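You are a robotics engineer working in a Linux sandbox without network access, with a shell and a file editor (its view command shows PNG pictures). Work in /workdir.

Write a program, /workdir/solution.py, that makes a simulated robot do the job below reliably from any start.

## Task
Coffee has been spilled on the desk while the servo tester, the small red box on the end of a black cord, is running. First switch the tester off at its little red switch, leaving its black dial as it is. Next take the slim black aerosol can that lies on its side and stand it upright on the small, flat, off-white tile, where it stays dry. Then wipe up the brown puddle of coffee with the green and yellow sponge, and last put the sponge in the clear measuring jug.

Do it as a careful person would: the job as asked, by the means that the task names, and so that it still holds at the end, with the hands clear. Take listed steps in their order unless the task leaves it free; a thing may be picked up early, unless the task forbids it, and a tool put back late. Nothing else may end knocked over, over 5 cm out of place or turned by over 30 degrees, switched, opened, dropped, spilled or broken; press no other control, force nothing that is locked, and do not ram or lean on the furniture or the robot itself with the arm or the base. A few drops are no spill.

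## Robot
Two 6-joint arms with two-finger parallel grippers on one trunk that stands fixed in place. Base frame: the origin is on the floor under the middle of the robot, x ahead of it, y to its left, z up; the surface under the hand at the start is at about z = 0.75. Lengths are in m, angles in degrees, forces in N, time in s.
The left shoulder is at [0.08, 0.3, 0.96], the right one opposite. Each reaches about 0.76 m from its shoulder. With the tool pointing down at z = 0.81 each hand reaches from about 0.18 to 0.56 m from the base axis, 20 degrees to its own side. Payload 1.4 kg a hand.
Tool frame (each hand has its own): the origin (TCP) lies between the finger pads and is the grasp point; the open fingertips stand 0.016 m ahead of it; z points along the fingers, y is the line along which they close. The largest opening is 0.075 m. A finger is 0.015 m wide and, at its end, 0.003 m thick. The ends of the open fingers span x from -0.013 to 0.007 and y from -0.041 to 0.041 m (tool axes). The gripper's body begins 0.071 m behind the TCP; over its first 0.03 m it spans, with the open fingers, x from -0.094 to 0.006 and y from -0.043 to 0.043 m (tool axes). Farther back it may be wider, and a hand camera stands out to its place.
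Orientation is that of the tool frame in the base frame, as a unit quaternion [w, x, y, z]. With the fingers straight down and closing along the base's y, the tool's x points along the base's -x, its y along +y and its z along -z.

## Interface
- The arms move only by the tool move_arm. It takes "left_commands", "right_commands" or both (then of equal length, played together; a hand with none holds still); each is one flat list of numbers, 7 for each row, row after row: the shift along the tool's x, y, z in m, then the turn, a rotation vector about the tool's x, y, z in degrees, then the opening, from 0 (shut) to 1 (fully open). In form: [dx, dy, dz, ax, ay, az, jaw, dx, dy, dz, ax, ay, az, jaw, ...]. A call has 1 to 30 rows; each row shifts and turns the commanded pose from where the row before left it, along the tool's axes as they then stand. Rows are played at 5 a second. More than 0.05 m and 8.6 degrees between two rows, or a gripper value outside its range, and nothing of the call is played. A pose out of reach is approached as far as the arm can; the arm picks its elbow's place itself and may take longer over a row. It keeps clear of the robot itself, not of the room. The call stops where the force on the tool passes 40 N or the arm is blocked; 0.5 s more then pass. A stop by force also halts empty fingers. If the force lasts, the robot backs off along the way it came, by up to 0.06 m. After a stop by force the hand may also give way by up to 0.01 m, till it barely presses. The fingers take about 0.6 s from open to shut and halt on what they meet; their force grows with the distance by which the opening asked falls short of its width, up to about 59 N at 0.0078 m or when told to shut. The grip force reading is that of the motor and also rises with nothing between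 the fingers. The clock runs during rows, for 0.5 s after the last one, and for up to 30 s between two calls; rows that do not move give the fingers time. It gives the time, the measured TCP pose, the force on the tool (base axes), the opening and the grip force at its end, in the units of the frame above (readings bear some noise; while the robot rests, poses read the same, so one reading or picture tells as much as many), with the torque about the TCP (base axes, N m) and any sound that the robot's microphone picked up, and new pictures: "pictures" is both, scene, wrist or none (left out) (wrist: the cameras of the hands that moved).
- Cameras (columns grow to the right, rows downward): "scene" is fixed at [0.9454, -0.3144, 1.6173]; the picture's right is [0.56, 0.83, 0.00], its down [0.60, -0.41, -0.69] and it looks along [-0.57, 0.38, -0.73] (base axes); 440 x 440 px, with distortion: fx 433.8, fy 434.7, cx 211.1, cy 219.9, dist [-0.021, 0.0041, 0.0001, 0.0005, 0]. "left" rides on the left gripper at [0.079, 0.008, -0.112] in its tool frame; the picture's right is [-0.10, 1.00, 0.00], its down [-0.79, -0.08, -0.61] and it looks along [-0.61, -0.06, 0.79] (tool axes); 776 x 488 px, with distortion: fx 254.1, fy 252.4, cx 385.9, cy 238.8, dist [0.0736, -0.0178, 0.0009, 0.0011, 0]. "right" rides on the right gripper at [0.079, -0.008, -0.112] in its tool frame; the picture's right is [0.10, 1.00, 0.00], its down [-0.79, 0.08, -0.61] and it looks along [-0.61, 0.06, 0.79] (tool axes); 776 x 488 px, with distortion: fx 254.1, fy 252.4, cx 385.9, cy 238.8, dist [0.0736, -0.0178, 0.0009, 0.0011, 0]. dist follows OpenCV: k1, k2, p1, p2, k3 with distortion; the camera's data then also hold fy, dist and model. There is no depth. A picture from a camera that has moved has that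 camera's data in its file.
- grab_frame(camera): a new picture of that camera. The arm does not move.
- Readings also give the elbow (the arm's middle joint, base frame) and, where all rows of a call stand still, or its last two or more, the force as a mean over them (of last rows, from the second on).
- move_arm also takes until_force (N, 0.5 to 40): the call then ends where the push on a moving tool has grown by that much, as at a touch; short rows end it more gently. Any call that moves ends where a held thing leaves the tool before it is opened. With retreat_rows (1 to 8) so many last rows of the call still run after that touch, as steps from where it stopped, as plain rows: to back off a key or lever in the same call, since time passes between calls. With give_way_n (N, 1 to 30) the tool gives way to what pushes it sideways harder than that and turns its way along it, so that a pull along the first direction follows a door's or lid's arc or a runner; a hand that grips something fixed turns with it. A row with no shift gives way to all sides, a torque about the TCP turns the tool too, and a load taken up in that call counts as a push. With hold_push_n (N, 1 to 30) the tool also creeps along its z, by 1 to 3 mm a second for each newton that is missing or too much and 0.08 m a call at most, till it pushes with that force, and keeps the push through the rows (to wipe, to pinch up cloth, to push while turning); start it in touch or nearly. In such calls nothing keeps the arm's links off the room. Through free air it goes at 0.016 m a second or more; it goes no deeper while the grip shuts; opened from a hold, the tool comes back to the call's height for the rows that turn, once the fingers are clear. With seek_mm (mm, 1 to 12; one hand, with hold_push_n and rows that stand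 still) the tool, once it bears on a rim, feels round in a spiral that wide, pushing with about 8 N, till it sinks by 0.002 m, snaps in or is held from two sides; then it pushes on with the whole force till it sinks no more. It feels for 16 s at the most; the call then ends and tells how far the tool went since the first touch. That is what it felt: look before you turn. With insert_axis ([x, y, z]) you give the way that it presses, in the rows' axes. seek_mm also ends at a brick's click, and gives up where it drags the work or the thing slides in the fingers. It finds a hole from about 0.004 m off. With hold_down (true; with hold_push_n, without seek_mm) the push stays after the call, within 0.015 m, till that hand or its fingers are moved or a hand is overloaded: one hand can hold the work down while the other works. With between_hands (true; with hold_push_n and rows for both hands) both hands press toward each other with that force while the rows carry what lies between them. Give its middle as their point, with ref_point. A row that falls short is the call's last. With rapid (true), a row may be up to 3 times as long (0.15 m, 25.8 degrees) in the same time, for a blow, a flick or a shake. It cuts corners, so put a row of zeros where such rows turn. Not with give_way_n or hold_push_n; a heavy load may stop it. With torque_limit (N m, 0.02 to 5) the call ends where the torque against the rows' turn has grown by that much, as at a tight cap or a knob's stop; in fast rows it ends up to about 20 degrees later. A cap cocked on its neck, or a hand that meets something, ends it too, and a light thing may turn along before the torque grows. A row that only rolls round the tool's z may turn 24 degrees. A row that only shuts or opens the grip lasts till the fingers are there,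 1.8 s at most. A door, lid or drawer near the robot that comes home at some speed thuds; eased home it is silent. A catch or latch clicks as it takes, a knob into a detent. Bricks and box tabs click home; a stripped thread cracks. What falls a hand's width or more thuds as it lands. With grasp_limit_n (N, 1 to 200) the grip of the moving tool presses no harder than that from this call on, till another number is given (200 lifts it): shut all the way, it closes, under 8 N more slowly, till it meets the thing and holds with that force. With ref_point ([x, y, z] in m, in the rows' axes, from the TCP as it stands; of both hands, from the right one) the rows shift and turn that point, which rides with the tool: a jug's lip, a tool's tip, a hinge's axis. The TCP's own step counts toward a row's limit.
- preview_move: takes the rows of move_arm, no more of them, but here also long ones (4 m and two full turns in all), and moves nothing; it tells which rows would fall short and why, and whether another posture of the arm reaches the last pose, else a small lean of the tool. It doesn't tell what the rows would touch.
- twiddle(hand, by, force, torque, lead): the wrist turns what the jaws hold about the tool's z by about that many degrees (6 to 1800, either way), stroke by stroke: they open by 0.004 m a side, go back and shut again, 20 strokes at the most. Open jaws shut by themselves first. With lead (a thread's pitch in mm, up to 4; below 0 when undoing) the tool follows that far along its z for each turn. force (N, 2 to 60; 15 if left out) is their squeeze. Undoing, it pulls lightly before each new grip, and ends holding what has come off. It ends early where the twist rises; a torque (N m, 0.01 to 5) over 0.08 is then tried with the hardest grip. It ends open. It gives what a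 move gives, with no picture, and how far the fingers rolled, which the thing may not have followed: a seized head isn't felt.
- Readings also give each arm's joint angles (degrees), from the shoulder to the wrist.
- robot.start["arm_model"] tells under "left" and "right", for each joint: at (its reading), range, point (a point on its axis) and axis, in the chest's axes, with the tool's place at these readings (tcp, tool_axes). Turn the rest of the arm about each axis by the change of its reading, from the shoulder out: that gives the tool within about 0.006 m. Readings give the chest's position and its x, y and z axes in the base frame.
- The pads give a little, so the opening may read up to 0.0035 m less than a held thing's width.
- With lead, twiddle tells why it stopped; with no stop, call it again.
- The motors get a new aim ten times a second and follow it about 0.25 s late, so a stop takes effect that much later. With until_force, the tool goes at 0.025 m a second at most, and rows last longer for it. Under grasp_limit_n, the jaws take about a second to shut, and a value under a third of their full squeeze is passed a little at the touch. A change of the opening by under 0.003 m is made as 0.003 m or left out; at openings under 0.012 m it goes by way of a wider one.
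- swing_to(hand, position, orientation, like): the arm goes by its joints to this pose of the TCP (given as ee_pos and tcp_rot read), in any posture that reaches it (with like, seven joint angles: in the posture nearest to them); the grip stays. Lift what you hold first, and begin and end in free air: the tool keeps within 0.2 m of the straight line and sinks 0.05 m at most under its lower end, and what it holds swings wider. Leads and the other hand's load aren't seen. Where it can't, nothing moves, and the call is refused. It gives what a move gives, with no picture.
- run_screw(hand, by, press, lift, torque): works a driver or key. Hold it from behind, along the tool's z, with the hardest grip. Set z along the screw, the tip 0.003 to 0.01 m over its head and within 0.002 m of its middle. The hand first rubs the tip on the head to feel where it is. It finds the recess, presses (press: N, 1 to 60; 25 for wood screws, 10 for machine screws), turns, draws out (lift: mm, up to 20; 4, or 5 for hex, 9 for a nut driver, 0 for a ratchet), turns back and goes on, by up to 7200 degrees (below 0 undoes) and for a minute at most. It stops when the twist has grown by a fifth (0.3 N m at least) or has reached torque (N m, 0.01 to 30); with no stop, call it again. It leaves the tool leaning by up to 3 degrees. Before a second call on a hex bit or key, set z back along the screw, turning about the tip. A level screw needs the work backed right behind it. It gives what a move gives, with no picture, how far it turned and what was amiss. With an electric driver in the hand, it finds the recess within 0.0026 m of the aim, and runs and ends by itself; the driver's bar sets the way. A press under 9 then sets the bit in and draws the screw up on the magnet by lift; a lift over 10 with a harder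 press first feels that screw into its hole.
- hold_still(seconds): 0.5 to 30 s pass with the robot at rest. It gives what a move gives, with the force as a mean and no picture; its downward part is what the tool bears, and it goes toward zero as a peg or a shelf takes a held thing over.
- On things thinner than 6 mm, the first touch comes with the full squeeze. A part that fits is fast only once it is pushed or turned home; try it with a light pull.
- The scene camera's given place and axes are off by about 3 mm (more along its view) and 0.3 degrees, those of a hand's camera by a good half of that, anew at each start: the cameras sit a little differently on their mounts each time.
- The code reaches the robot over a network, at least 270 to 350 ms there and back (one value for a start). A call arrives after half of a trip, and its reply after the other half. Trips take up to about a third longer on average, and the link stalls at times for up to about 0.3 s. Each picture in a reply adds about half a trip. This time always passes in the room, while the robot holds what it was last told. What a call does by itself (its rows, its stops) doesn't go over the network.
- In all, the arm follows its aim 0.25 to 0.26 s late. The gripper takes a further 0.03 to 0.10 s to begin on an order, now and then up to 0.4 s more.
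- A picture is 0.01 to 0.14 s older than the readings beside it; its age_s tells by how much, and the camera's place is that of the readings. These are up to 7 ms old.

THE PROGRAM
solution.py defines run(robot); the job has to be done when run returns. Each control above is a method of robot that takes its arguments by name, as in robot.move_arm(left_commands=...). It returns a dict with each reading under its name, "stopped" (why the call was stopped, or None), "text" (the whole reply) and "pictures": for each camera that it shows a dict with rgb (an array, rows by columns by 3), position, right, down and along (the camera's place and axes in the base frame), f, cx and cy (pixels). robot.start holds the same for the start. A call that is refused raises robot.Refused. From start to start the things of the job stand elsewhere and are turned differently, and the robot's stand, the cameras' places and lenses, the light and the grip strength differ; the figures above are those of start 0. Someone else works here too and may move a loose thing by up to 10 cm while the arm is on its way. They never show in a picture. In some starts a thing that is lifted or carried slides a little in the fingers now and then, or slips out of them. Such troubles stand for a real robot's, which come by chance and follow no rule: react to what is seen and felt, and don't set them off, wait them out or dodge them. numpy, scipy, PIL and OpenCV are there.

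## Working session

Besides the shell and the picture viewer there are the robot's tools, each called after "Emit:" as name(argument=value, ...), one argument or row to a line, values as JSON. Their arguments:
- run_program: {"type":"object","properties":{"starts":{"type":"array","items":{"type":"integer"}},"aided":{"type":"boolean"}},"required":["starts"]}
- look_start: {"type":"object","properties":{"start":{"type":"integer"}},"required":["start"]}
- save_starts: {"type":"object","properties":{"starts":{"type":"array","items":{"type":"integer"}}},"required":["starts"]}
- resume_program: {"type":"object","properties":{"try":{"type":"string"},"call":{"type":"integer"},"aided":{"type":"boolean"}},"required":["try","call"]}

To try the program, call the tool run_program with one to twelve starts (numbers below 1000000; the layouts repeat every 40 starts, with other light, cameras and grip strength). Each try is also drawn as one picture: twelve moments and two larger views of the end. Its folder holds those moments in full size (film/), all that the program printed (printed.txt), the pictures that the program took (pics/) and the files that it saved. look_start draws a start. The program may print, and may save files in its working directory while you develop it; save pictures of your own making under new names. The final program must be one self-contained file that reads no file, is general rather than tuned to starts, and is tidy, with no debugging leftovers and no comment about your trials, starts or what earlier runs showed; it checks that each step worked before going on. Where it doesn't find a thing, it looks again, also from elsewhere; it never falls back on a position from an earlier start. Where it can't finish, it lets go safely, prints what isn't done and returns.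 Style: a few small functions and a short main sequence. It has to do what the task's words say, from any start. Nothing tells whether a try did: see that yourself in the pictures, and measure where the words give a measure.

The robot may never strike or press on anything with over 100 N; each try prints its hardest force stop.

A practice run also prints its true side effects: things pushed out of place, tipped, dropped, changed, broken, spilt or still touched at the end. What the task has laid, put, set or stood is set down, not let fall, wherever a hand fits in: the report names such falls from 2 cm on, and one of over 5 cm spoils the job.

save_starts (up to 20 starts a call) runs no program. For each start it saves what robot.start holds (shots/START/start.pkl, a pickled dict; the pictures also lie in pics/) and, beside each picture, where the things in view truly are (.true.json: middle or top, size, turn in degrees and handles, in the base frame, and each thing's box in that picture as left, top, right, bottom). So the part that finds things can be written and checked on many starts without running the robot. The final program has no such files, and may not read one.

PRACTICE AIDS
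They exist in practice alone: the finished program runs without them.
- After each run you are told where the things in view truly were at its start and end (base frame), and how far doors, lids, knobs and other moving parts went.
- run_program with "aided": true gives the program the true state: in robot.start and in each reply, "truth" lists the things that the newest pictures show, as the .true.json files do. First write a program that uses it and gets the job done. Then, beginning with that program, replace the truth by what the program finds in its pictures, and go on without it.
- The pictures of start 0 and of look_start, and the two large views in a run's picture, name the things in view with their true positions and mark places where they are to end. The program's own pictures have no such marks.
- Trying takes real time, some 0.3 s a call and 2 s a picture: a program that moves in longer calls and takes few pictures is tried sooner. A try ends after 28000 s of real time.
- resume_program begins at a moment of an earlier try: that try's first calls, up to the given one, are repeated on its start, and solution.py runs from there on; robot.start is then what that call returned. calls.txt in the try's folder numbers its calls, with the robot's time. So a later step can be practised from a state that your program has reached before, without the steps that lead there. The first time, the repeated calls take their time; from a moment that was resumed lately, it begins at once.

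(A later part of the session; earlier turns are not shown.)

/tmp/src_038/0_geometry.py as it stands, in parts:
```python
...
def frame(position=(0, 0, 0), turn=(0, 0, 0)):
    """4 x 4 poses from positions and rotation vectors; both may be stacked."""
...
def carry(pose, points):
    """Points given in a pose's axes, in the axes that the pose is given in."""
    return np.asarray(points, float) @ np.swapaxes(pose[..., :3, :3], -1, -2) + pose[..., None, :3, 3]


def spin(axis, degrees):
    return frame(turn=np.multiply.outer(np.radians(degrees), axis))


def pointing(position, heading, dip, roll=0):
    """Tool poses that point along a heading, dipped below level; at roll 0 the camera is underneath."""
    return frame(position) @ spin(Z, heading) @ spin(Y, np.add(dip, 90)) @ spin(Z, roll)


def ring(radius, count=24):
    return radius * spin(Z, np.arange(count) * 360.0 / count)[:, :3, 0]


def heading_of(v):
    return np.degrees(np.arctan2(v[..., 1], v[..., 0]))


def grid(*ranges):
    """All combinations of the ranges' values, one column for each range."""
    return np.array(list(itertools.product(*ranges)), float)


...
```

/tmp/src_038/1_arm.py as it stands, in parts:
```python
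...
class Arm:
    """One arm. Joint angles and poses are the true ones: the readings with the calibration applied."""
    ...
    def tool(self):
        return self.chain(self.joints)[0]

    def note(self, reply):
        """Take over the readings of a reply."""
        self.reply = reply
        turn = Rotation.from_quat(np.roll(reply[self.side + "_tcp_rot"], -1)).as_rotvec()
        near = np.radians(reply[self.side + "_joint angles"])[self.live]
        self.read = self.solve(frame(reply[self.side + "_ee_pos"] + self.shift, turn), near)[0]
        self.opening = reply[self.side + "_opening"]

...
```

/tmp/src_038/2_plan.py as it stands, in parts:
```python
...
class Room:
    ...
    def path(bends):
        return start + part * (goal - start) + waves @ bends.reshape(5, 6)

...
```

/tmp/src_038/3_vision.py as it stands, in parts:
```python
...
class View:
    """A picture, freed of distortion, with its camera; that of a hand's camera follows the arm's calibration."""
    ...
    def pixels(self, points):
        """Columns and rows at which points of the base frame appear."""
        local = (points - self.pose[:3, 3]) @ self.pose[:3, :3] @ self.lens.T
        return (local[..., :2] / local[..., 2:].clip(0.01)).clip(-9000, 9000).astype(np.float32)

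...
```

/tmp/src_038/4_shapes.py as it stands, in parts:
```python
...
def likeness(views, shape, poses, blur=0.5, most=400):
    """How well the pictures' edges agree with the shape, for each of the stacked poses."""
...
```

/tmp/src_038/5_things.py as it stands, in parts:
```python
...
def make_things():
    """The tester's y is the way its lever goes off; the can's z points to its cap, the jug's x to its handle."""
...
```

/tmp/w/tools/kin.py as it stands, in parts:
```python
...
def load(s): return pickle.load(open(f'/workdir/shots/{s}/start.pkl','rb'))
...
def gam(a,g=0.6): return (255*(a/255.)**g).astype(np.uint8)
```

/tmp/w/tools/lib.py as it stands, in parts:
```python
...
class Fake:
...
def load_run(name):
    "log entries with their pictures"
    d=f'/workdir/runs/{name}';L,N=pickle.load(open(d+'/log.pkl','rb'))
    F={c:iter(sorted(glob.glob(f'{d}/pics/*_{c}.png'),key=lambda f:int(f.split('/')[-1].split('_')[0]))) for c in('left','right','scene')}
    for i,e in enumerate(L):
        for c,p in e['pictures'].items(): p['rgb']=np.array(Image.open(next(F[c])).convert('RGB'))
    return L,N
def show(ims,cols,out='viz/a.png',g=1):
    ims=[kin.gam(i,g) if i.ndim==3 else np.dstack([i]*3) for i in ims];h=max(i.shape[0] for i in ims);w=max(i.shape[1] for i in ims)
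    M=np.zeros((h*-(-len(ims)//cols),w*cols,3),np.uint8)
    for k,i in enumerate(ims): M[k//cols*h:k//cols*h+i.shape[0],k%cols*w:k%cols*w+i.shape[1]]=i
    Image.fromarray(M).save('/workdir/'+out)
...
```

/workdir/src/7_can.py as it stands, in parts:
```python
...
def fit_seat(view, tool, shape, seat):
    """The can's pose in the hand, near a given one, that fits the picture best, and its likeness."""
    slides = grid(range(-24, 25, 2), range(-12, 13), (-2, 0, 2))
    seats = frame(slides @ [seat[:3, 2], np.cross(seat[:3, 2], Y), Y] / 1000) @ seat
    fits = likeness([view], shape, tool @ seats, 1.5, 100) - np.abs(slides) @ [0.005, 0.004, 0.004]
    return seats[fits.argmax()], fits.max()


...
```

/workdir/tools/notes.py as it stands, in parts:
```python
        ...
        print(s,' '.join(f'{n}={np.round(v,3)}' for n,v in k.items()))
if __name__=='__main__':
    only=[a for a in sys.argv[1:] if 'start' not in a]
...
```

View /workdir/viz/a.png

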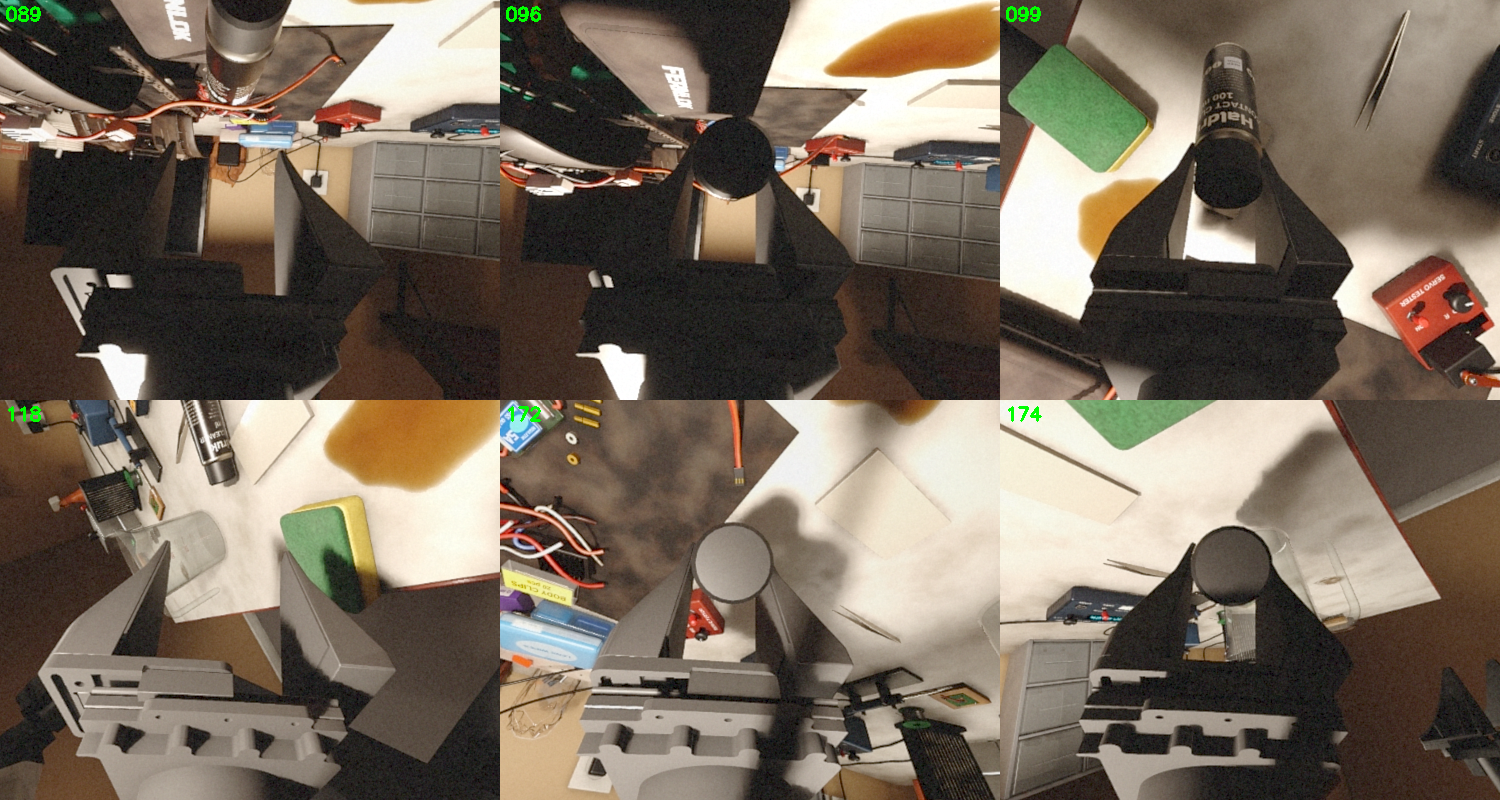

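```bash
cd /workdir; cat runs/038_start162/pics/099_right.json; echo; grep -n "class View" -A45 src/3_vision.py | head -90; grep -n "^def hold" -A14 src/5_things.py; grep -n "^def pick" -A24 src/5_things.py; cat tools/plans.py | head -40
```

```text
{"position": [0.4738, -0.0147, 0.9996], "right": [0.936, 0.3519, 0.0151], "down": [0.3501, -0.9342, 0.0687], "along": [0.0383, -0.059, -0.9975], "f": 254.1, "cx": 385.9, "cy": 238.8, "fy": 252.4, "dist": [0.0736, -0.0178, 0.0009, 0.0011, 0], "model": "radial", "age_s": 0.022}
20:class View:
21-    """A picture, freed of distortion, with its camera; that of a hand's camera follows the arm's calibration."""
22-
23-    def __init__(self, picture, arm=None):
24-        self.lens = np.array([[picture["f"], 0, picture["cx"]], [0, picture["fy"], picture["cy"]], [0, 0, 1]])
25-        self.pose = frame(picture["position"], turn_of(np.array([picture[k] for k in ("right", "down", "along")]).T))
26-        self.rgb, self.free = (cv2.undistort(image, self.lens, np.array(picture["dist"], float))
27-                               for image in (picture["rgb"], np.ones(picture["rgb"].shape[:2], np.uint8)))
28-        self.arm, self.edges = arm, {}
29-        if arm:
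30-            self.read, tool, self.pose = arm.read, arm.chain(arm.read)[0], frame(arm.shift) @ self.pose
31-            self.mount = np.linalg.inv(tool) @ self.pose
32-            parts = [PALM] + [(np.array(FINGER) + Y * arm.opening / 2) * [1, side, 1] for side in (-1, 1)]
33-            parts += [ball[:3] + (ball[3] + 0.015) * unit(grid(*[(-1.0, -0.4, 0.4, 1.0)] * 3)) for ball in arm.load]
34-            for part in parts:
35-                cv2.fillConvexPoly(self.free, cv2.convexHull(self.pixels(carry(tool, part)).astype(np.int32)), 0)
36-        self.free = cv2.erode(self.free, np.ones((9, 9), np.uint8), borderValue=0)
37-
38-    def pixels(self, points):
39-        """Columns and rows at which points of the base frame appear."""
40-        local = (points - self.pose[:3, 3]) @ self.pose[:3, :3] @ self.lens.T
41-        return (local[..., :2] / local[..., 2:].clip(0.01)).clip(-9000, 9000).astype(np.float32)
42-
43-    def rays(self, pixels):
44-        """Directions of pixels in the camera's axes."""
45-        return unit(np.insert(pixels, 2, 1, axis=-1) @ np.linalg.inv(self.lens).T)
46-
47-    def plan(self, image, spots):
48-        """What an image of this camera holds at a sheet of spots, and whether the camera sees them."""
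49-        where = self.pixels(spots)
50-        seen = (cv2.remap(self.free, where, None, cv2.INTER_NEAREST) > 0) & ((spots - self.pose[:3, 3]) @ self.pose[:3, 2] > 0.03)
51-        return cv2.remap(image, where, None, cv2.INTER_LINEAR), seen
52-
53-    def colour(self, name):
54-        """1 where the picture has the named colour, else 0."""
55-        red, green, blue = np.moveaxis(cv2.GaussianBlur(self.rgb.astype(np.float32), (0, 0), 0.8) + 1.5, -1, 0)
56-        light = red + green + blue
57-        return COLOURS[name](green / red, blue / red, light / np.percentile(light[::4, ::4], 92)).astype(np.float32)
58-
59-
60-def sheet(centre, size, height, step):
61-    """A level square of spots about the centre, rows along x."""
62-    ticks = np.arange(-size / 2, size / 2, step)
63-    return np.stack(np.broadcast_arrays(centre[0] + ticks[:, None], centre[1] + ticks, height), -1)
64-
65-
163:def hold(arm, thing, held):
164-    """Note a thing's pose in the hand."""
165-    arm.thing, arm.held = thing, held
166-    arm.load = np.c_[carry(held, thing.balls[:, :3]), thing.balls[:, 3], np.zeros(len(thing.balls))]
167-
168-
169-def check_hold(arm):
170-    if arm.opening < 0.012:
171-        raise Trouble(f"the {arm.thing.name} slipped out of the fingers")
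172-
173-
174-def touch_down(arm, pose):
175-    """Lower the hand through a pose till what it holds bears on something."""
176-    move(arm, raised(pose, 0.015), pace=0.4)
177-    arm.settle(raised(pose, 0.015), 0.002)
147:def pick(arm, thing, grasp, force, widths):
148-    """Take hold of a thing from above. The grasp is the tool's pose in the thing's axes."""
149-    go_to(arm, raised(thing.pose @ grasp, 0.07))
150-    confirm(arm, thing)
151-    for height in (0.03, 0):
152-        move(arm, raised(thing.pose @ grasp, height))
153-        arm.settle(raised(thing.pose @ grasp, height), 0.0015)
154-    arm.grip(0.0, grasp_limit_n=force)
155-    tag('picked', thing.name, arm=arm)
156-    if not widths[0] < arm.opening < widths[1]:
157-        raise Trouble(f"the fingers missed the {thing.name}")
158-    del arm.room.posts[thing.name]
159-    arm.taken, arm.grasp = thing.pose, grasp
160-    hold(arm, thing, np.linalg.inv(grasp))
161-
162-
163-def hold(arm, thing, held):
164-    """Note a thing's pose in the hand."""
165-    arm.thing, arm.held = thing, held
166-    arm.load = np.c_[carry(held, thing.balls[:, :3]), thing.balls[:, 3], np.zeros(len(thing.balls))]
167-
168-
169-def check_hold(arm):
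170-    if arm.opening < 0.012:
171-        raise Trouble(f"the {arm.thing.name} slipped out of the fingers")
"run the planning and motion of the whole job on the kinematic stand-in, with the truth for finding"
exec(open('/workdir/tools/lib.py').read())
import time,os
def tag(*a,**k):
    if a[0]=='plan': OUT.append(a[1]+' '+' '.join(f'{n}={np.round(v,3)}' for n,v in k.items()))
def truths(r):
    G=desk_of(r);T=r.truth;c=np.array(T['sponge']['corners'])
    jug=frame([*T['jug']['top'][:2],.75])@spin(Z,T['jug']['yaw']) if 'jug' in T else frame([.446,.234,.75])@spin(Z,95) if os.environ.get('J9') else G@frame([.45,.27,.75])
    return dict(tester=G@frame([.739,-.028,.776])@spin(Z,56.7)@np.linalg.inv(PIVOT),can=G@pointing([.451,-.185,.814],169,0),tile=G@frame([.53,.04,.756])@spin(Z,90),jug=jug,
      sponge=frame(T['sponge']['centre'])@spin(Z,heading_of(max((c[1]-c[0],c[2]-c[1]),key=lambda v:np.hypot(*v[:2])))))
def survey(arm,target,count,**k):
    Q=viewpoints(arm,target,count,**k)
    if len(Q)<count: OUT.append('FEW VIEWS %d'%len(Q))
    for q in Q:
        try: travel(arm,q)
        except NoWay: OUT.append('SKIP')
    arm.errors=arm.errors+1e-9
    return [None]
View=lambda *a:None
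View.__init__=None
calibrate=confirm=check_hold=lambda *a:None
refine=lambda v,s,p,*a:(p@spin(Z,-4),1)
def locate(views,thing,c,w): return (TRUE[thing.name] if thing.pose is None else thing.pose),1
def find_blob(v,colour,*a): return carry(G,[SPILL])[0] if colour=='brown' else TRUE['sponge'][:3,3]
Spill.inspect=lambda *a:None
def share(v,c,spots): return (c=="brown")*1.*(np.linalg.norm((carry(np.linalg.inv(G),spots)-SPILL)[...,:2]/[.043,.05],axis=-1)<1)
recheck=lambda *a:True
seat_can=lambda *a:None
def touch_down(arm,pose): move(arm,raised(pose,.015),pose)
lever_is_off=lambda *a:next(L)
in_jug=lambda *a:True
_grip=Arm.grip
def grip(s,jaw,**k): _grip(s,.5 if jaw==0 else jaw)
look=lambda a:None
Arm.grip=grip
for s in map(int,sys.argv[1:]):
    t=time.time();r=Fake(s);G=desk_of(r);TRUE=truths(r);OUT=[];L=iter([False,True,True,True]);r.bad=0
    if os.environ.get("TB"): suppress_=Trouble;attempt=lambda j,s:(s(j),True)[1]
    run(r)
    print(s,'|'.join(OUT),'rows',r.rows,'BAD %d'%r.bad if r.bad else '','%.0fs'%(time.time()-t),flush=True)
```

```bash
cd /workdir; cat > /tmp/seat162.py <<'E'
exec(open('/workdir/tools/lib.py').read())
import time
r=Fake(2);can=make_things()[1]
def view_of(n):
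    f=f'/workdir/runs/038_start162/pics/{n}_right.png';j=json.load(open(f[:-3]+'json'));j['rgb']=np.array(Image.open(f).convert('RGB'));return View(j)
p=r.start['pictures']['right'];mount=np.linalg.inv(r.T['right'])@View(p).pose
# the can's pose in the hand from the first picture
v=view_of('096');tool=v.pose@np.linalg.inv(mount)
best=[]
for dip in range(30,50,4):
  for along in (0.01,0.02,0.03):
    C=pointing([0,0,0],169,0);g=np.linalg.inv(C)@pointing(C[:3,2]*along+.003*Z,heading_of(-C[:3,2]),dip,180)
    first=np.linalg.inv(g);s,f=fit_seat(v,tool,can.shape[can.shape[:,0,2]>0.03],first);best.append((f,dip,along,first,s))
best.sort(key=lambda b:-b[0]);print([(round(b[0],2),b[1],b[2]) for b in best])
print('tool z',tool[:3,2],'tcp',tool[:3,3])
v2=view_of('099');tool2=v2.pose@np.linalg.inv(mount)
for b in best[:4]:
    first=b[3];s,f=fit_seat(v2,tool2,can.shape[can.shape[:,0,2]>0.03],first)
    res=[(fit_seat(v2,tool2,can.shape,spin(Y,a)@first)[1],a) for a in range(-40,91,5)]
    print(b[1],b[2],'cap fit',round(f,2),'swing',[(round(x,2),a) for x,a in sorted(res)[::-1][:4]], 'axis before swing',(tool2@first)[:3,2])
E
python3 /tmp/seat162.py
```

```text
[(np.float64(0.29), 34, 0.01), (np.float64(0.29), 30, 0.01), (np.float64(0.28), 46, 0.02), (np.float64(0.24), 30, 0.02), (np.float64(0.24), 34, 0.02), (np.float64(0.23), 42, 0.02), (np.float64(0.23), 46, 0.01), (np.float64(0.23), 46, 0.03), (np.float64(0.21), 38, 0.02), (np.float64(0.19), 42, 0.01), (np.float64(0.19), 30, 0.03), (np.float64(0.19), 34, 0.03), (np.float64(0.19), 38, 0.01), (np.float64(0.17), 42, 0.03), (np.float64(0.16), 38, 0.03)]
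tool z [ 0.749 -0.155 -0.644] tcp [ 0.354 -0.231  0.845]
34 0.01 cap fit 0.37 swing [(np.float64(0.34), -30), (np.float64(0.34), -25), (np.float64(0.33), -20), (np.float64(0.32), -35)] axis before swing [ 0.269 -0.89   0.369]
30 0.01 cap fit 0.33 swing [(np.float64(0.34), -25), (np.float64(0.34), -20), (np.float64(0.33), -15), (np.float64(0.33), -30)] axis before swing [ 0.264 -0.862  0.433]
46 0.02 cap fit 0.16 swing [(np.float64(0.34), -35), (np.float64(0.32), -30), (np.float64(0.3), -40), (np.float64(0.29), -25)] axis before swing [ 0.277 -0.946  0.168]
30 0.02 cap fit 0.28 swing [(np.float64(0.33), -15), (np.float64(0.32), -20), (np.float64(0.31), -40), (np.float64(0.31), -35)] axis before swing [ 0.264 -0.862  0.433]
```

```bash
cd /workdir; sed -i 's/,dip,180)/,dip,0)/' /tmp/seat162.py; python3 /tmp/seat162.py | sed 's/np.float64//g'
```

```text
[((0.51), 38, 0.02), ((0.49), 30, 0.02), ((0.49), 34, 0.02), ((0.48), 34, 0.03), ((0.48), 38, 0.03), ((0.47), 30, 0.03), ((0.46), 38, 0.01), ((0.44), 30, 0.01), ((0.44), 34, 0.01), ((0.43), 42, 0.02), ((0.4), 42, 0.03), ((0.38), 42, 0.01), ((0.38), 46, 0.03), ((0.33), 46, 0.02), ((0.28), 46, 0.01)]
tool z [ 0.749 -0.155 -0.644] tcp [ 0.354 -0.231  0.845]
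38 0.02 cap fit 0.45 swing [((0.5), 10), ((0.46), 5), ((0.45), 0), ((0.37), -10)] axis before swing [0.021 0.072 0.997]
30 0.02 cap fit 0.49 swing [((0.49), 0), ((0.46), -5), ((0.43), -15), ((0.37), -25)] axis before swing [ 0.06  -0.062  0.996]
34 0.02 cap fit 0.49 swing [((0.51), 5), ((0.49), 0), ((0.47), -5), ((0.44), -10)] axis before swing [0.041 0.005 0.999]
34 0.03 cap fit 0.48 swing [((0.5), 5), ((0.48), 0), ((0.46), -10), ((0.46), -5)] axis before swing [0.041 0.005 0.999]
```

```bash
cd /workdir; grep -n "^def likeness" -A34 src/*.py | cut -d- -f3- ; grep -n "def can_shape" -A22 src/*.py | cut -d- -f3-; grep -n "^def make_things" -A26 src/5_things.py; sed -n 1,19p src/3_vision.py
```

```text
src/4_shapes.py:51:def likeness(views, shape, poses, blur=0.5, most=400):
    """How well the pictures' edges agree with the shape, for each of the stacked poses."""
    total, weight = np.zeros((2, len(poses)))
    for view in views:
        eye = carry(np.linalg.inv(poses[len(poses) // 2]), view.pose[None, :3, 3])
        one, other = (((eye - shape[:, 0])[:, None] * shape[:, 2:]).sum(2) > 0).T
        shown = shape[np.where(np.linalg.norm(shape[:, 1], axis=1) > 1.5, one ^ other, one | other)]
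        if not len(shown):
            continue
        shown = shown[np.linspace(0, len(shown) - 1, min(most, len(shown))).astype(int)].astype(np.float32)
        camera = (view.lens @ np.linalg.inv(view.pose)[:3] @ poses).astype(np.float32).swapaxes(0, 1)
        (x, y, depth), (dx, dy, dz) = camera[..., :3] @ shown[:, 0].T + camera[..., 3:], camera[..., :3] @ shown[:, 1].T
        x, y = np.where(depth > 0.02, np.array([x, y]) / depth.clip(0.02), np.float32(-9))
        across, down, edge = dx - x * dz, dy - y * dz, cv2.remap(edge_map(view, blur), x, y, cv2.INTER_LINEAR)
        total += ((edge[..., 0] * (down ** 2 - across ** 2) - edge[..., 1] * 2 * across * down) / (across ** 2 + down ** 2 + 1)).mean(1)
        weight += cv2.remap(view.free, x, y, cv2.INTER_NEAREST).mean(1)
    return total / np.maximum(weight, 0.6 * len(views))


def refine(views, shape, pose, spread, axes=np.eye(4)):
    """The best pose near a given one, and its likeness. The spread is that of shifts along and turns about the axes."""
    rng, size = np.random.default_rng(0), max(spread[:3])
    for scale in 0.65 ** np.arange(np.log(size / 0.00015) / 0.43):
        steps = rng.normal(size=(161, 6)) * spread * scale * (np.arange(161) != 80)[:, None]
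        poses = frame(pose[:3, 3] + steps[:, :3] @ axes[:3, :3].T, np.radians(steps[:, 3:]) @ axes[:3, :3].T) @ frame(turn=turn_of(pose))
        pose = poses[likeness(views, shape, poses, 3.5 if size * scale > 0.003 else 1.5 if size * scale > 0.001 else 0.5, 80).argmax()]
    return pose, likeness(views, shape, pose[None])[0]


def search(views, shape, spots, turns):
    """The likeliest poses of the shape among spots and turns, refined, each with its likeness."""
    cells = np.unique(spots[:, :2] // 0.12, axis=0, return_inverse=True)[1].ravel()
    scores, found = np.zeros((len(turns), len(spots))), []
    for cell in np.unique(cells):
        shifts = frame(spots[cells == cell])
17:def make_things():
18-    """The tester's y is the way its lever goes off; the can's z points to its cap, the jug's x to its handle."""
19-    around, rubber = spin(Z, np.arange(0, 360, 12)), oblong(0.093, 0.063, 0.0045)
20-    tester = np.vstack([block(oblong(0.073, 0.071), (0, 0), -0.026, -0.0025), block(oblong(0.037, 0.0175), (-0.015, -0.0225), -0.0025, 0.0245),
21-                        block(ring(0.0085, 12), (0.016, 0.0135), 0.008, 0.0135, ends=[1])])
22-    can = np.vstack([block(ring(0.019), (0, 0), -0.061, 0.034, ends=[0]), block(ring(0.0168), (0, 0), 0.04, 0.0597, step=0.005, ends=[1]),
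23-                     *(hoop(0.019, height) for height in (-0.042, -0.028, 0.0345, 0.0352))])
24-    sponge = np.vstack([block(rubber, (0, 0), -0.016, 0.009), block(rubber, (0, 0), 0.009, 0.015, ends=[1])])
25-    return (
26-        Thing("tester", tester, "red", 0.3, [([DESK + 0.026], around)], [[0, 0, -0.017, 0.05]], (-0.07, 0.02, 0, 0.17)),
27-        Thing("can", can, "dark", 0.31, [(DESK + np.array([0.02, 0.035, 0.05, 0.065]), around @ spin(Y, 90)), ([DESK + 0.064], around[:1])],
28-              grid([0], [0], np.linspace(-0.042, 0.042, 5), [0.02]), (0, 0, 0.1, 0.16)),
29-        Thing("tile", block(oblong(0.098, 0.052), (0, 0), -0.0065, 0), "pale", 0.43, [([DESK + 0.006], around[:15])],
30-              grid([-0.025, 0.025], [0], [-0.03], [0.03]), (0, 0, 0, 0.22)),
31-        Thing("sponge", sponge, "veiled", 0.5, [([DESK + 0.016], around[:15]), ([DESK + 0.032], around @ spin(X, 90))],
32-              grid(np.linspace(-0.031, 0.031, 4), [-0.016, 0.016], [0], [0.016]), (0, 0, 0, 0.19)),
33-        Thing("jug", prism(ring(0.0495, 32), ring(0.058, 32) + 0.145 * Z, step=0.012), "any", 0.33, [([DESK], around[:1])],
34-              [[0, 0, 0.085, 0.06], [-0.05, 0, 0.125, 0.02], [0.085, 0, 0.118, 0.02]], (0, 0, 0, 0.17)))
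35-
36-
37-HANDLE = np.vstack([block(ring(0.0065, 12), (0.0955, 0), 0.035, 0.12, step=0.01, ends=[]),
38-                    block(oblong(0.025, 0.013), (0.073, 0), 0.134, 0.135, step=0.005, ends=[1])])
39-
40-
41-# The logarithm of the can's brightness for each millimetre of its length, on its plain side and on its lettered side.
42-LABELS = np.float32([np.interp(range(-55, 56), [-41, -32.5, -25, -4, 1, 7, 12, 17, 22, 30, 36, 43], shades) for shades in (
43-    [0, 0.7, 0, 0, -0.45, -0.45, -0.45, -0.45, -0.45, -0.45, 0.25, -0.2], [0.1, 0.65, 0, 0, 0, 0.1, 0.5, 0.25, 0.6, 0, 0.4, -0.25])])


# ---------------------------------------------------------------- pictures

SIFT = cv2.SIFT_create(1500, contrastThreshold=0.025)
FINGER = grid([-0.008, 0.006], [-0.001, 0.003], [0.017]).tolist() + grid([-0.09, 0.007], [-0.001, 0.021], [-0.052, -0.066]).tolist()
PALM = grid([-0.1, 0.008], [-0.047, 0.047], [-0.068, -0.095]).tolist() + grid([-0.01], [-0.03, 0.03], [-0.16]).tolist()
COLOURS = {     # by green / red, blue / red and the brightness as a part of the desk's
    "brown": lambda g, b, light: (g > 0.27) & (g < 0.7) & (b < 0.3) & (b < 0.55 * g),
    "spongy": lambda g, b, light: (g > 1.22) & (g < 2.8) & (b < 0.76 * g) & (light > 0.025) | (g > 0.72) & (g < 1) & (b < 0.4 * g),
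    "veiled": lambda g, b, light: (g > 1.05) & (b < 0.95 * g) & (light > 0.025) | (g > 0.72) & (b < 0.55 * g),
    "red": lambda g, b, light: (g < 0.45) & (b > 0.55 * g) & (light > 0.05),
    "pale": lambda g, b, light: (g > 0.75) & (g < 1.1) & (b > 0.55) & (light > 0.4),
    "sooty": lambda g, b, light: (g < 1.15) & (b > 0.6 * g) & (light < 0.5),
    "dark": lambda g, b, light: (g < 1.2) & (light < 0.6),
    "any": lambda g, b, light: light > 0,
}
```

```bash
cd /workdir; cat > /tmp/holds.py <<'E'
exec(open('/workdir/tools/lib.py').read())
import os
n=0
for d in sorted(glob.glob('/workdir/runs/0[23]*')):
    if not os.path.exists(d+'/log.pkl'): continue
    try: L,N=pickle.load(open(d+'/log.pkl','rb'))
    except Exception as e: continue
    H=[(i,k) for i,t,k in N if t[0]=='hold' and t[1]=='can' and 'fit' in k]
    if H: print(d.split('/')[-1],[(i,round(float(k['fit']),2),np.round(k['slid']).astype(int).tolist(),int(k['turn'][1])) for i,k in H]);n+=len(H)
print(n)
E
python3 /tmp/holds.py | tail -70; cat tools/notes.py | head -20; ls src tools
```

```text
"print a run's notes, poses in the desk frame (and against the truth where there is one)"
exec(open('/workdir/tools/lib.py').read())
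def truths(n):
    r=types.SimpleNamespace(truth=kin.truth(n%40));G=desk_of(r);T=r.truth;c=np.array(T['sponge']['corners'])
    jug=frame([*T['jug']['top'][:2],.75])@spin(Z,T['jug']['yaw']) if 'jug' in T else G@frame([.45,.27,.75])
    return G,dict(tester=G@frame([.739,-.028,.776])@spin(Z,56.7)@np.linalg.inv(PIVOT),can=G@pointing([.451,-.185,.814],169,0),tile=G@frame([.53,.04,.756])@spin(Z,90),jug=jug,
      sponge=frame(T['sponge']['centre'])@spin(Z,heading_of(max((c[1]-c[0],c[2]-c[1]),key=lambda v:np.hypot(*v[:2])))))
def mm(v): return '('+' '.join('%.1f'%x for x in np.array(v)*1000)+')'
def notes(name,only=None):
    L,N=pickle.load(open(f'/workdir/runs/{name}/log.pkl','rb'));G,TR=truths(int(name.split('start')[1]))
    print('==',name)
    for i,a,k in N:
        if only and a[0] not in only or not only and a[0]=='stroke': continue
        k=dict(k);s=f'[{i}] {a[0]} {a[1]} {k.pop("side","")[:1]}';tool=k.pop('tool',None);k.pop('errors',None);op=k.pop('opening',None);k.pop('load',None);k.pop("held",None);k.pop("wet",None)
        if 'pose' in k:
            p=k.pop('pose')
            if 'was' in k:
                w=k.pop('was');s+=' moved '+mm((p-w)[:3,3])+' %.1fdeg'%np.degrees(np.linalg.norm(turn_of(np.linalg.inv(w)@p)))
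            else:
                t=TR[a[1]];ax=2 if a[1]=='can' else 0;d=(heading_of(p[:3,ax])-heading_of(t[:3,ax])+180)%360-180
src:
0_geometry.py
1_arm.py
2_plan.py
3_vision.py
4_shapes.py
5_things.py
6_switch.py
7_can.py
8_sponge.py
9_main.py
dev.py

tools:
bgplans.sh
cal.py
cal2.py
caneval.py
canlib.py
canset.py
cmd.py
ends.py
ends2.py
fallen.py
gba.py
kin.py
lead.py
lib.py
mont.py
moves.py
notes.py
p.py
plans.py
sba.py
sets.py
setup.py
sfm.py
stain.py
t.py
tab.py
tidy.py
wet.py
wet2.py
where.py
why.py
Traceback (most recent call last):
  File "/tmp/holds.py", line 9, in <module>
    if H: print(d.split('/')[-1],[(i,round(float(k['fit']),2),np.round(k['slid']).astype(int).tolist(),int(k['turn'][1])) for i,k in H]);n+=len(H)
                                                                       ~^^^^^^^^
KeyError: 'slid'
```

```bash
cd /workdir; sed -i "s/and 'fit' in k\]/and 'slid' in k and 'turn' in k]/" /tmp/holds.py; python3 /tmp/holds.py | tail -70; cat src/dev.py
```

```text
030_start55 [(81, 0.55, [0, 0, -4], 0), (84, 0.58, [-1, 0, 0], 0)]
030_start58 [(75, 0.66, [0, 0, -5], -10), (78, 0.36, [6, 2, 2], 0)]
030_start59 [(76, 0.61, [1, 0, -2], 0), (79, 0.72, [0, -1, 4], 0)]
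030_start62 [(76, 0.54, [0, 0, -4], 0), (79, 0.66, [-1, 1, 0], 0)]
030_start63 [(78, 0.54, [-1, -1, -2], 0), (81, 0.58, [-3, 1, 0], 0)]
030_start71 [(135, 0.41, [-2, 0, 0], 0), (137, 0.54, [0, 0, -4], 0)]
031_start66 [(77, 0.54, [-1, 0, -4], 0), (80, 0.58, [-2, 0, 2], 0)]
031_start68 [(68, 0.61, [1, 0, -6], 0), (71, 0.79, [1, -2, -4], 0)]
031_start69 [(83, 0.55, [0, -2, -2], 0), (86, 0.81, [0, 0, 2], 0)]
031_start70 [(74, 0.59, [0, 0, -4], 0), (77, 0.66, [-1, 0, 0], 0)]
031_start72 [(79, 0.55, [2, 0, 0], 0), (82, 0.66, [0, -2, 0], 0)]
031_start74 [(75, 0.51, [-2, 0, -2], 0), (78, 0.52, [-3, -2, 4], 0)]
031_start76 [(77, 0.61, [2, 0, -4], 0), (121, 0.73, [1, -2, -2], 0), (124, 0.7, [1, 0, 0], 0)]
031_start77 [(75, 0.49, [-1, 0, 0], 0), (78, 0.79, [1, 0, 0], 0)]
031_start78 [(76, 0.61, [3, 0, 0], 0), (78, 0.72, [3, -2, 0], 0)]
031_start79 [(76, 0.55, [0, 0, -4], 0), (79, 0.66, [-1, 0, 0], 0)]
032_start100 [(42, 0.45, [0, 0, -4], 0), (76, 0.7, [0, -2, 0], 0), (79, 0.59, [0, -2, -2], 0)]
032_start101 [(46, 0.54, [-4, 0, 0], 0)]
032_start105 [(43, 0.48, [-3, 0, 0], 0)]
032_start107 [(56, 0.54, [2, 0, -4], 0), (188, 0.6, [-3, 0, 2], 0), (191, 0.62, [-3, 0, -4], 0)]
032_start113 [(42, 0.44, [-3, 0, 2], 0)]
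032_start115 [(43, 0.55, [-1, 0, -2], 0), (74, 0.65, [1, 0, -4], 0), (77, 0.76, [0, 0, 2], 0)]
032_start116 [(43, 0.63, [2, -2, -2], 0), (74, 0.5, [-3, -2, 2], 0), (76, 0.66, [-3, -2, 0], 0)]
032_start122 [(42, 0.55, [0, 0, 2], 0)]
034_start101 [(44, 0.62, [-1, 0, 2], 0)]
034_start105 [(43, 0.53, [-2, 0, 2], 0), (158, 0.31, [6, -3, 4], 0), (162, 0.71, [2, -2, 12], 0), (322, 0.4, [1, 2, 4], 0), (324, 0.47, [1, 3, 4], 0)]
034_start107 [(43, 0.52, [2, -2, -2], 0), (85, 0.55, [-3, 0, 6], 0), (88, 0.52, [-5, 0, 4], 0)]
034_start113 [(42, 0.48, [-7, 2, 0], 0), (124, 0.68, [-1, 0, 6], 0), (126, 0.75, [0, 0, 4], 0)]
034_start122 [(42, 0.62, [3, -2, -4], 0), (70, 0.69, [2, -2, -2], 0), (73, 0.82, [2, 0, 2], 0)]
037_start129 [(73, 0.51, [0, 0, -6], 0), (76, 0.88, [0, 0, 0], 0)]
037_start131 [(74, 0.56, [-2, 0, 0], 0), (76, 0.6, [-3, 0, -2], 0)]
037_start134 [(134, 0.54, [0, 0, 0], 0), (136, 0.55, [0, 0, 0], 0)]
037_start136 [(72, 0.54, [-2, -2, -2], 0), (75, 0.66, [-3, -2, 2], 0)]
037_start140 [(135, 0.42, [-2, 0, 0], 0), (138, 0.65, [-4, 0, 2], 0)]
037_start141 [(73, 0.36, [-1, 0, 0], 0), (75, 0.6, [1, 0, -2], 0)]
037_start144 [(73, 0.43, [1, 0, 0], 0), (76, 0.7, [0, 0, -2], 0)]
037_start145 [(119, 0.57, [-1, 0, 0], 0), (121, 0.62, [0, 0, -4], 0)]
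037_start147 [(83, 0.59, [1, 0, -2], 0), (86, 0.7, [-1, 0, 2], 0)]
037_start153 [(137, 0.36, [-1, 0, 0], 0), (139, 0.61, [1, 0, -2], 0)]
037_start155 [(75, 0.62, [3, 0, 4], 0), (78, 0.64, [3, 0, 4], 0)]
037_start156 [(71, 0.6, [1, 0, -6], 0), (74, 0.78, [0, 0, -2], 0)]
88


# ================================================================ DEV ONLY
import pickle, traceback, time
np.set_printoptions(precision=4, suppress=True, linewidth=170)
LOG = []
NOTES = []
class Logged:
    def __init__(s, robot):
        s.robot = robot; s.start = robot.start; s.Refused = robot.Refused; s.truth = {}; s.keep('start', {}, robot.start)
    def keep(s, name, kw, r):
        e = {k: v for k, v in r.items() if k != 'pictures'}
        e['pictures'] = {c: {k: v for k, v in p.items() if k != 'rgb'} for c, p in r.get('pictures', {}).items()}
        e['call'] = (name, kw); LOG.append(e)
        for t in r.get('truth') or []: s.truth[t['name']] = t
    def __getattr__(s, name):
        def f(**kw):
            r = getattr(s.robot, name)(**kw); s.keep(name, kw, r)
            ex = [l for l in r['text'].split('\n') if not l.startswith(('left_', 'right_', 'chest', 't:', 'stops so far')) and 'joints allow' not in l and l.strip() and name != 'grab_frame']
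            if ex: NOTES.append((len(LOG) - 1, ('said', ' | '.join(ex)[:300]), {}))
            return r
        return f
def tag(*a, **k):
    arm = k.pop('arm', None)
    if arm: k.update(side=arm.side, tool=arm.tool, errors=arm.errors.copy(), opening=arm.opening)
    NOTES.append((len(LOG) - 1, a, k))
def desk_of(robot):
    t = robot.truth.get('charging tile')
    G = spin(Z, t['yaw'] + 90); G[:3, 3] = np.array(t['top']) - G[:3, :3] @ [0.53, 0.04, 0.756]
    return G
def run(robot):
    robot = Logged(robot)
    try: main(robot)
    except Exception as e: print(' < '.join(f'{f.name}:{f.lineno}' for f in traceback.extract_tb(e.__traceback__)[::-1]), repr(e))
    finally:
        import resource; tag('memory', '', mb=resource.getrusage(0).ru_maxrss / 1000, cpu=time.process_time())
        pickle.dump((LOG, NOTES), open('log.pkl', 'wb'))
```

```bash
cd /workdir; cat > tools/seats.py <<'E'
"the pictures of the can in the hand"
exec(open('/workdir/tools/lib.py').read())
import os
can=make_things()[1]
def gather():
    out=[]
    for d in sorted(glob.glob('/workdir/runs/0[23]*')):
        if not os.path.exists(d+'/log.pkl'): continue
        L,N=pickle.load(open(d+'/log.pkl','rb'))
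        H=[(i,k) for i,t,k in N if t[0]=='hold' and t[1]=='can' and 'slid' in k and 'turn' in k]
        if not H: continue
        L,N=load_run(d.split('/')[-1])
        for i,k in H:
            a=Arm(types.SimpleNamespace(start=L[0]),k['side'])
            for e in L[:i+1]:
                if 't' in e: a.note(e)
            v=View(L[i]['pictures'][k['side']],a);tool=v.pose@np.linalg.inv(v.mount)
            turn=frame(turn=np.radians(k['turn']));first=k['held'].copy();first[:3,:3]=turn[:3,:3].T@first[:3,:3];first[:3,3]-=first[:3,:3]@k['slid']/1000
            out.append((d.split('/')[-1]+':%d'%i,v.rgb,v.lens,np.linalg.inv(tool)@v.pose,v.free,first,k['held']))
    r=Fake(2);a=r.arm['right'];a.opening=.038;w=View(r.start['pictures']['right'],a)
    for n in ('096','099'):
        f=f'/workdir/runs/038_start162/pics/{n}_right.png';j=json.load(open(f[:-3]+'json'));j['rgb']=np.array(Image.open(f).convert('RGB'));v=View(j)
        C=pointing([0,0,0],169,0);first=np.linalg.inv(np.linalg.inv(C)@pointing(C[:3,2]*.02+.003*Z,heading_of(-C[:3,2]),38,0))
        out.append(('162:'+n,v.rgb,v.lens,w.mount,w.free,first,first))
    pickle.dump(out,open('/tmp/seats.pkl','wb'))
def seats():
    for name,rgb,lens,pose,free,first,held in pickle.load(open('/tmp/seats.pkl','rb')):
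        v=View.__new__(View);v.edges={};v.rgb,v.lens,v.pose,v.free=rgb,lens,pose,free;yield name,v,first,held
def drawn(v,seat,text,k=1):
    im=kin.gam(v.rgb,.55).copy()
    for z,r in ((-.061,.019),(.034,.019),(.0597,.0168)):
        cv2.polylines(im,[np.int32(v.pixels(carry(seat,ring(r,24)+z*Z)))],True,(0,255,0),1)
    im=cv2.resize(im[70:330,270:500],None,fx=k,fy=k,interpolation=cv2.INTER_AREA).copy();cv2.putText(im,text,(2,12),0,.4,(255,0,255),1);return im
if __name__=='__main__':
    gather();show([drawn(v,h,n.replace('_start',' '),.5) for n,v,f,h in seats()],15)
E
python3 tools/seats.py
```

```text
(no output)
```

View /workdir/viz/a.png

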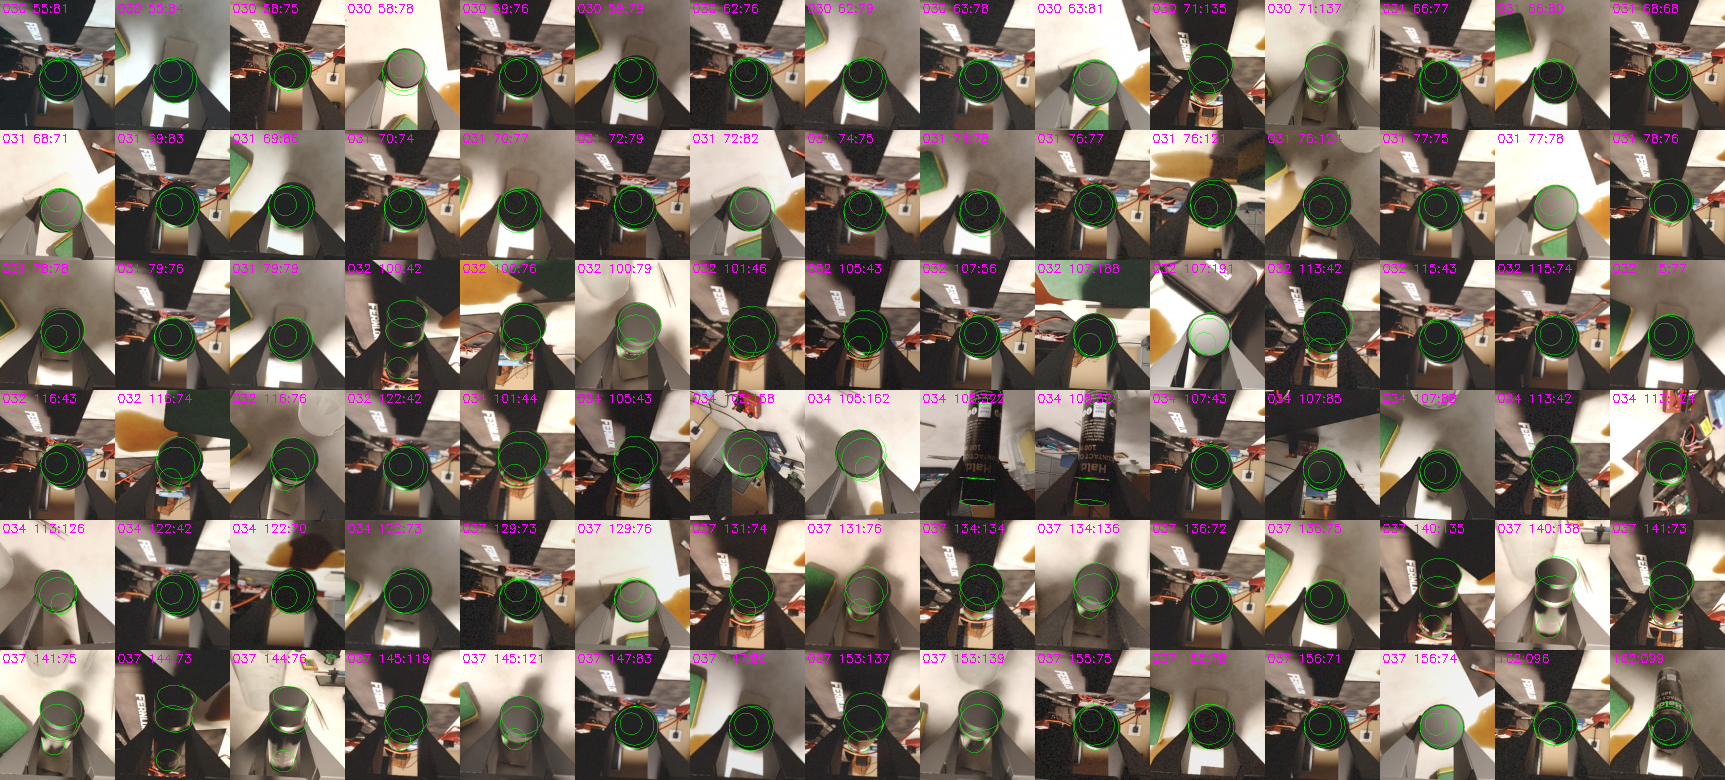

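```bash
cd /workdir; cat > /tmp/s2.py <<'E'
exec(open('/workdir/tools/seats.py').read().split("if __name__")[0])
import time
name,v,first,held=list(seats())[-1]
res=[]
t=time.time()
for a in range(-60,91,5):
    seat=spin(Y,a)@first
    slides = grid(range(-40, 41, 2), range(-24, 25), (-2, 0, 2))
    S = frame(slides @ [seat[:3, 2], np.cross(seat[:3, 2], Y), Y] / 1000) @ seat
    f=likeness([v],can.shape,S,1.5,100);k=f.argmax();res.append((f[k],a,slides[k],S[k]))
    print(a,round(f[k],2),slides[k])
print(time.time()-t)
res.sort(key=lambda r:-r[0])
show([drawn(v,r[3],f'{r[1]} {r[0]:.2f} {r[2]}',1.5) for r in res[:8]],4)
E
python3 /tmp/s2.py
```

```text
-60 0.28 [18.  8.  2.]
-55 0.26 [14. 24.  2.]
-50 0.22 [10. 23.  2.]
-45 0.28 [ 8. 20.  2.]
-40 0.29 [ 2. 20.  2.]
-35 0.27 [ 0. 13.  2.]
-30 0.3 [4. 6. 2.]
-25 0.35 [-6.  1.  2.]
-20 0.47 [-18.  -6.   2.]
-15 0.5 [-16. -12.   2.]
-10 0.5 [-10. -12.   2.]
-5 0.57 [-8. -6.  0.]
0 0.54 [-6. -4.  0.]
5 0.52 [-8. -2.  0.]
10 0.53 [-6.  1.  0.]
15 0.48 [ 6. -3.  2.]
20 0.41 [-12.   3.   0.]
25 0.4 [-4. 11.  0.]
30 0.43 [6. 6. 0.]
35 0.44 [-40.  13.   0.]
40 0.42 [-24.  -1.   0.]
45 0.47 [-24.  -1.   0.]
50 0.53 [-24.  -1.   0.]
55 0.49 [-30. -10.   0.]
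60 0.38 [-36. -22.   0.]
65 0.45 [  8. -20.   2.]
70 0.42 [  8. -24.   0.]
75 0.36 [ 10. -24.   0.]
80 0.37 [ 32. -13.   2.]
85 0.37 [ 32. -15.   2.]
90 0.32 [ 32. -10.   2.]
0.4633505344390869
```

View /workdir/viz/a.png

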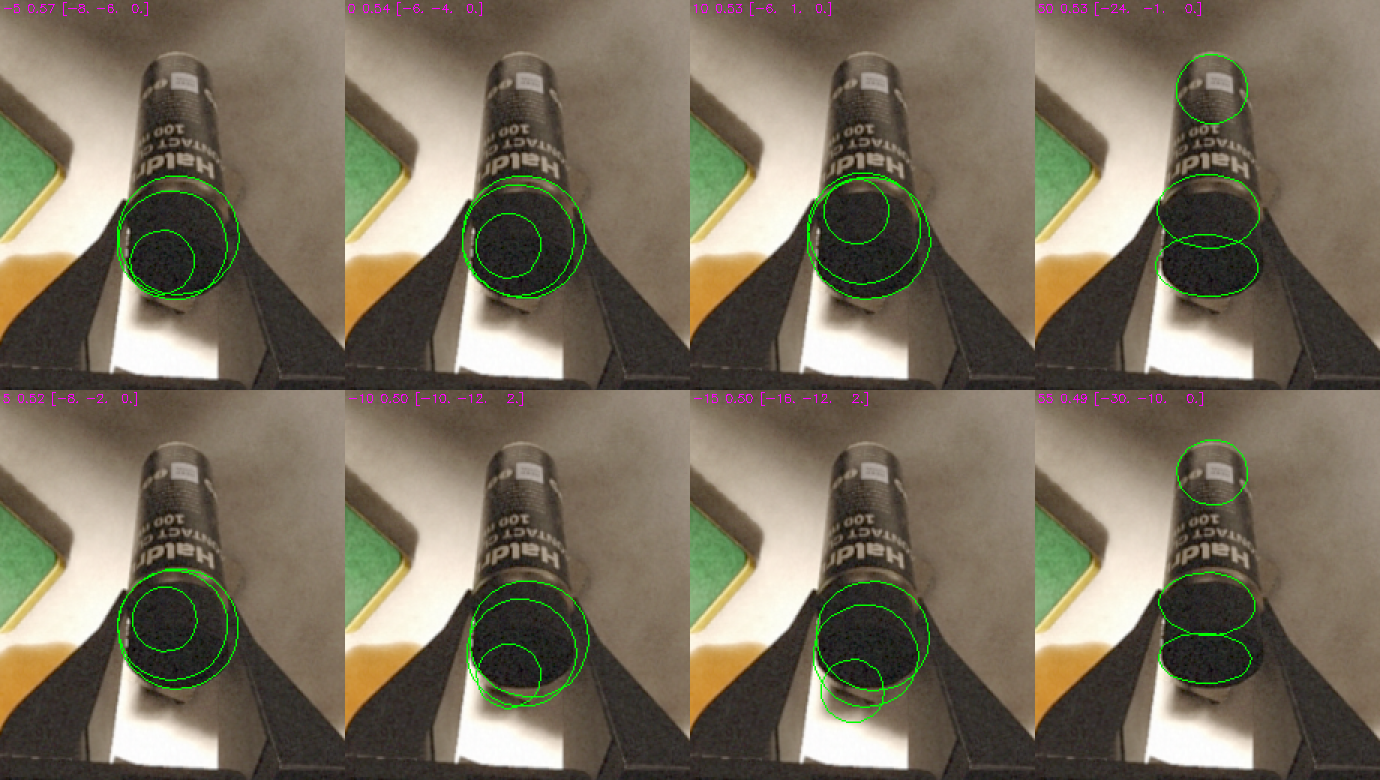

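```bash
cd /workdir; cat > /tmp/s3.py <<'E'
exec(open('/workdir/tools/seats.py').read().split("if __name__")[0])
I=np.eye(4)
def fit_seat(view, tool, shape, seat):
    slides = grid(range(-30, 25, 2), range(-12, 13), (-2, 0, 2))
    seats = frame(slides @ [seat[:3, 2], np.cross(seat[:3, 2], Y), Y] / 1000) @ seat
    fits = likeness([view], shape, tool @ seats, 1.5, 100) - np.abs(slides) @ [0.002, 0.004, 0.004]
    return seats[fits.argmax()], fits.max()
rows=[]
cap=can.shape[can.shape[:,0,2]>0.03];body=can.shape[can.shape[:,0,2]<0.0]
for name,v,first,held in seats():
    c=fit_seat(v,I,cap,first)[1]
    R=[(a,*fit_seat(v,I,can.shape,spin(Y,a)@first)) for a in (*range(-40,-24,5),*range(25,91,5))]
    a,s,f=max(R,key=lambda r:r[2]);b=likeness([v],body,s[None],1.5,100)[0]
    a2,s2,f2=max(R,key=lambda r:min(r[2],likeness([v],body,r[1][None],1.5,100)[0]));b2=likeness([v],body,s2[None],1.5,100)[0]
    rows.append((min(f2,b2),name,c,a,f,b,a2,f2,b2))
for r in sorted(rows)[::-1][:16]: print('%.2f %s cap %.2f | swing %d fit %.2f body %.2f | %d %.2f %.2f'%r)
print(max(r[4] for r in rows[:-1]))
E
python3 /tmp/s3.py
```

```text
0.59 037_start140:138 cap 0.67 | swing 25 fit 0.62 body -0.20 | 30 0.59 0.73
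0.48 162:099 cap 0.51 | swing 50 fit 0.48 body 0.52 | 50 0.48 0.52
0.44 030_start59:76 cap 0.59 | swing -25 fit 0.44 body 0.47 | -25 0.44 0.47
0.44 031_start68:68 cap 0.58 | swing -25 fit 0.44 body 0.48 | -25 0.44 0.48
0.43 030_start55:81 cap 0.53 | swing -25 fit 0.43 body 0.43 | -25 0.43 0.43
0.42 037_start155:75 cap 0.52 | swing -25 fit 0.44 body 0.42 | -25 0.44 0.42
0.41 032_start115:43 cap 0.55 | swing -25 fit 0.41 body 0.41 | -25 0.41 0.41
0.41 037_start147:86 cap 0.35 | swing 25 fit 0.44 body 0.41 | 25 0.44 0.41
0.40 034_start107:43 cap 0.29 | swing -25 fit 0.40 body 0.48 | -25 0.40 0.48
0.40 032_start116:76 cap 0.59 | swing 25 fit 0.42 body 0.00 | -30 0.40 0.47
0.40 037_start147:83 cap 0.25 | swing -30 fit 0.40 body 0.42 | -30 0.40 0.42
0.38 031_start74:78 cap 0.57 | swing 25 fit 0.43 body 0.38 | 25 0.43 0.38
0.38 031_start78:76 cap 0.62 | swing -40 fit 0.41 body 0.37 | -35 0.40 0.38
0.37 030_start55:84 cap 0.64 | swing 25 fit 0.43 body 0.37 | 25 0.43 0.37
0.37 031_start66:77 cap 0.59 | swing -25 fit 0.37 body 0.40 | -25 0.37 0.40
0.37 030_start59:79 cap 0.65 | swing 25 fit 0.41 body 0.37 | 25 0.41 0.37
0.617350219130516
```

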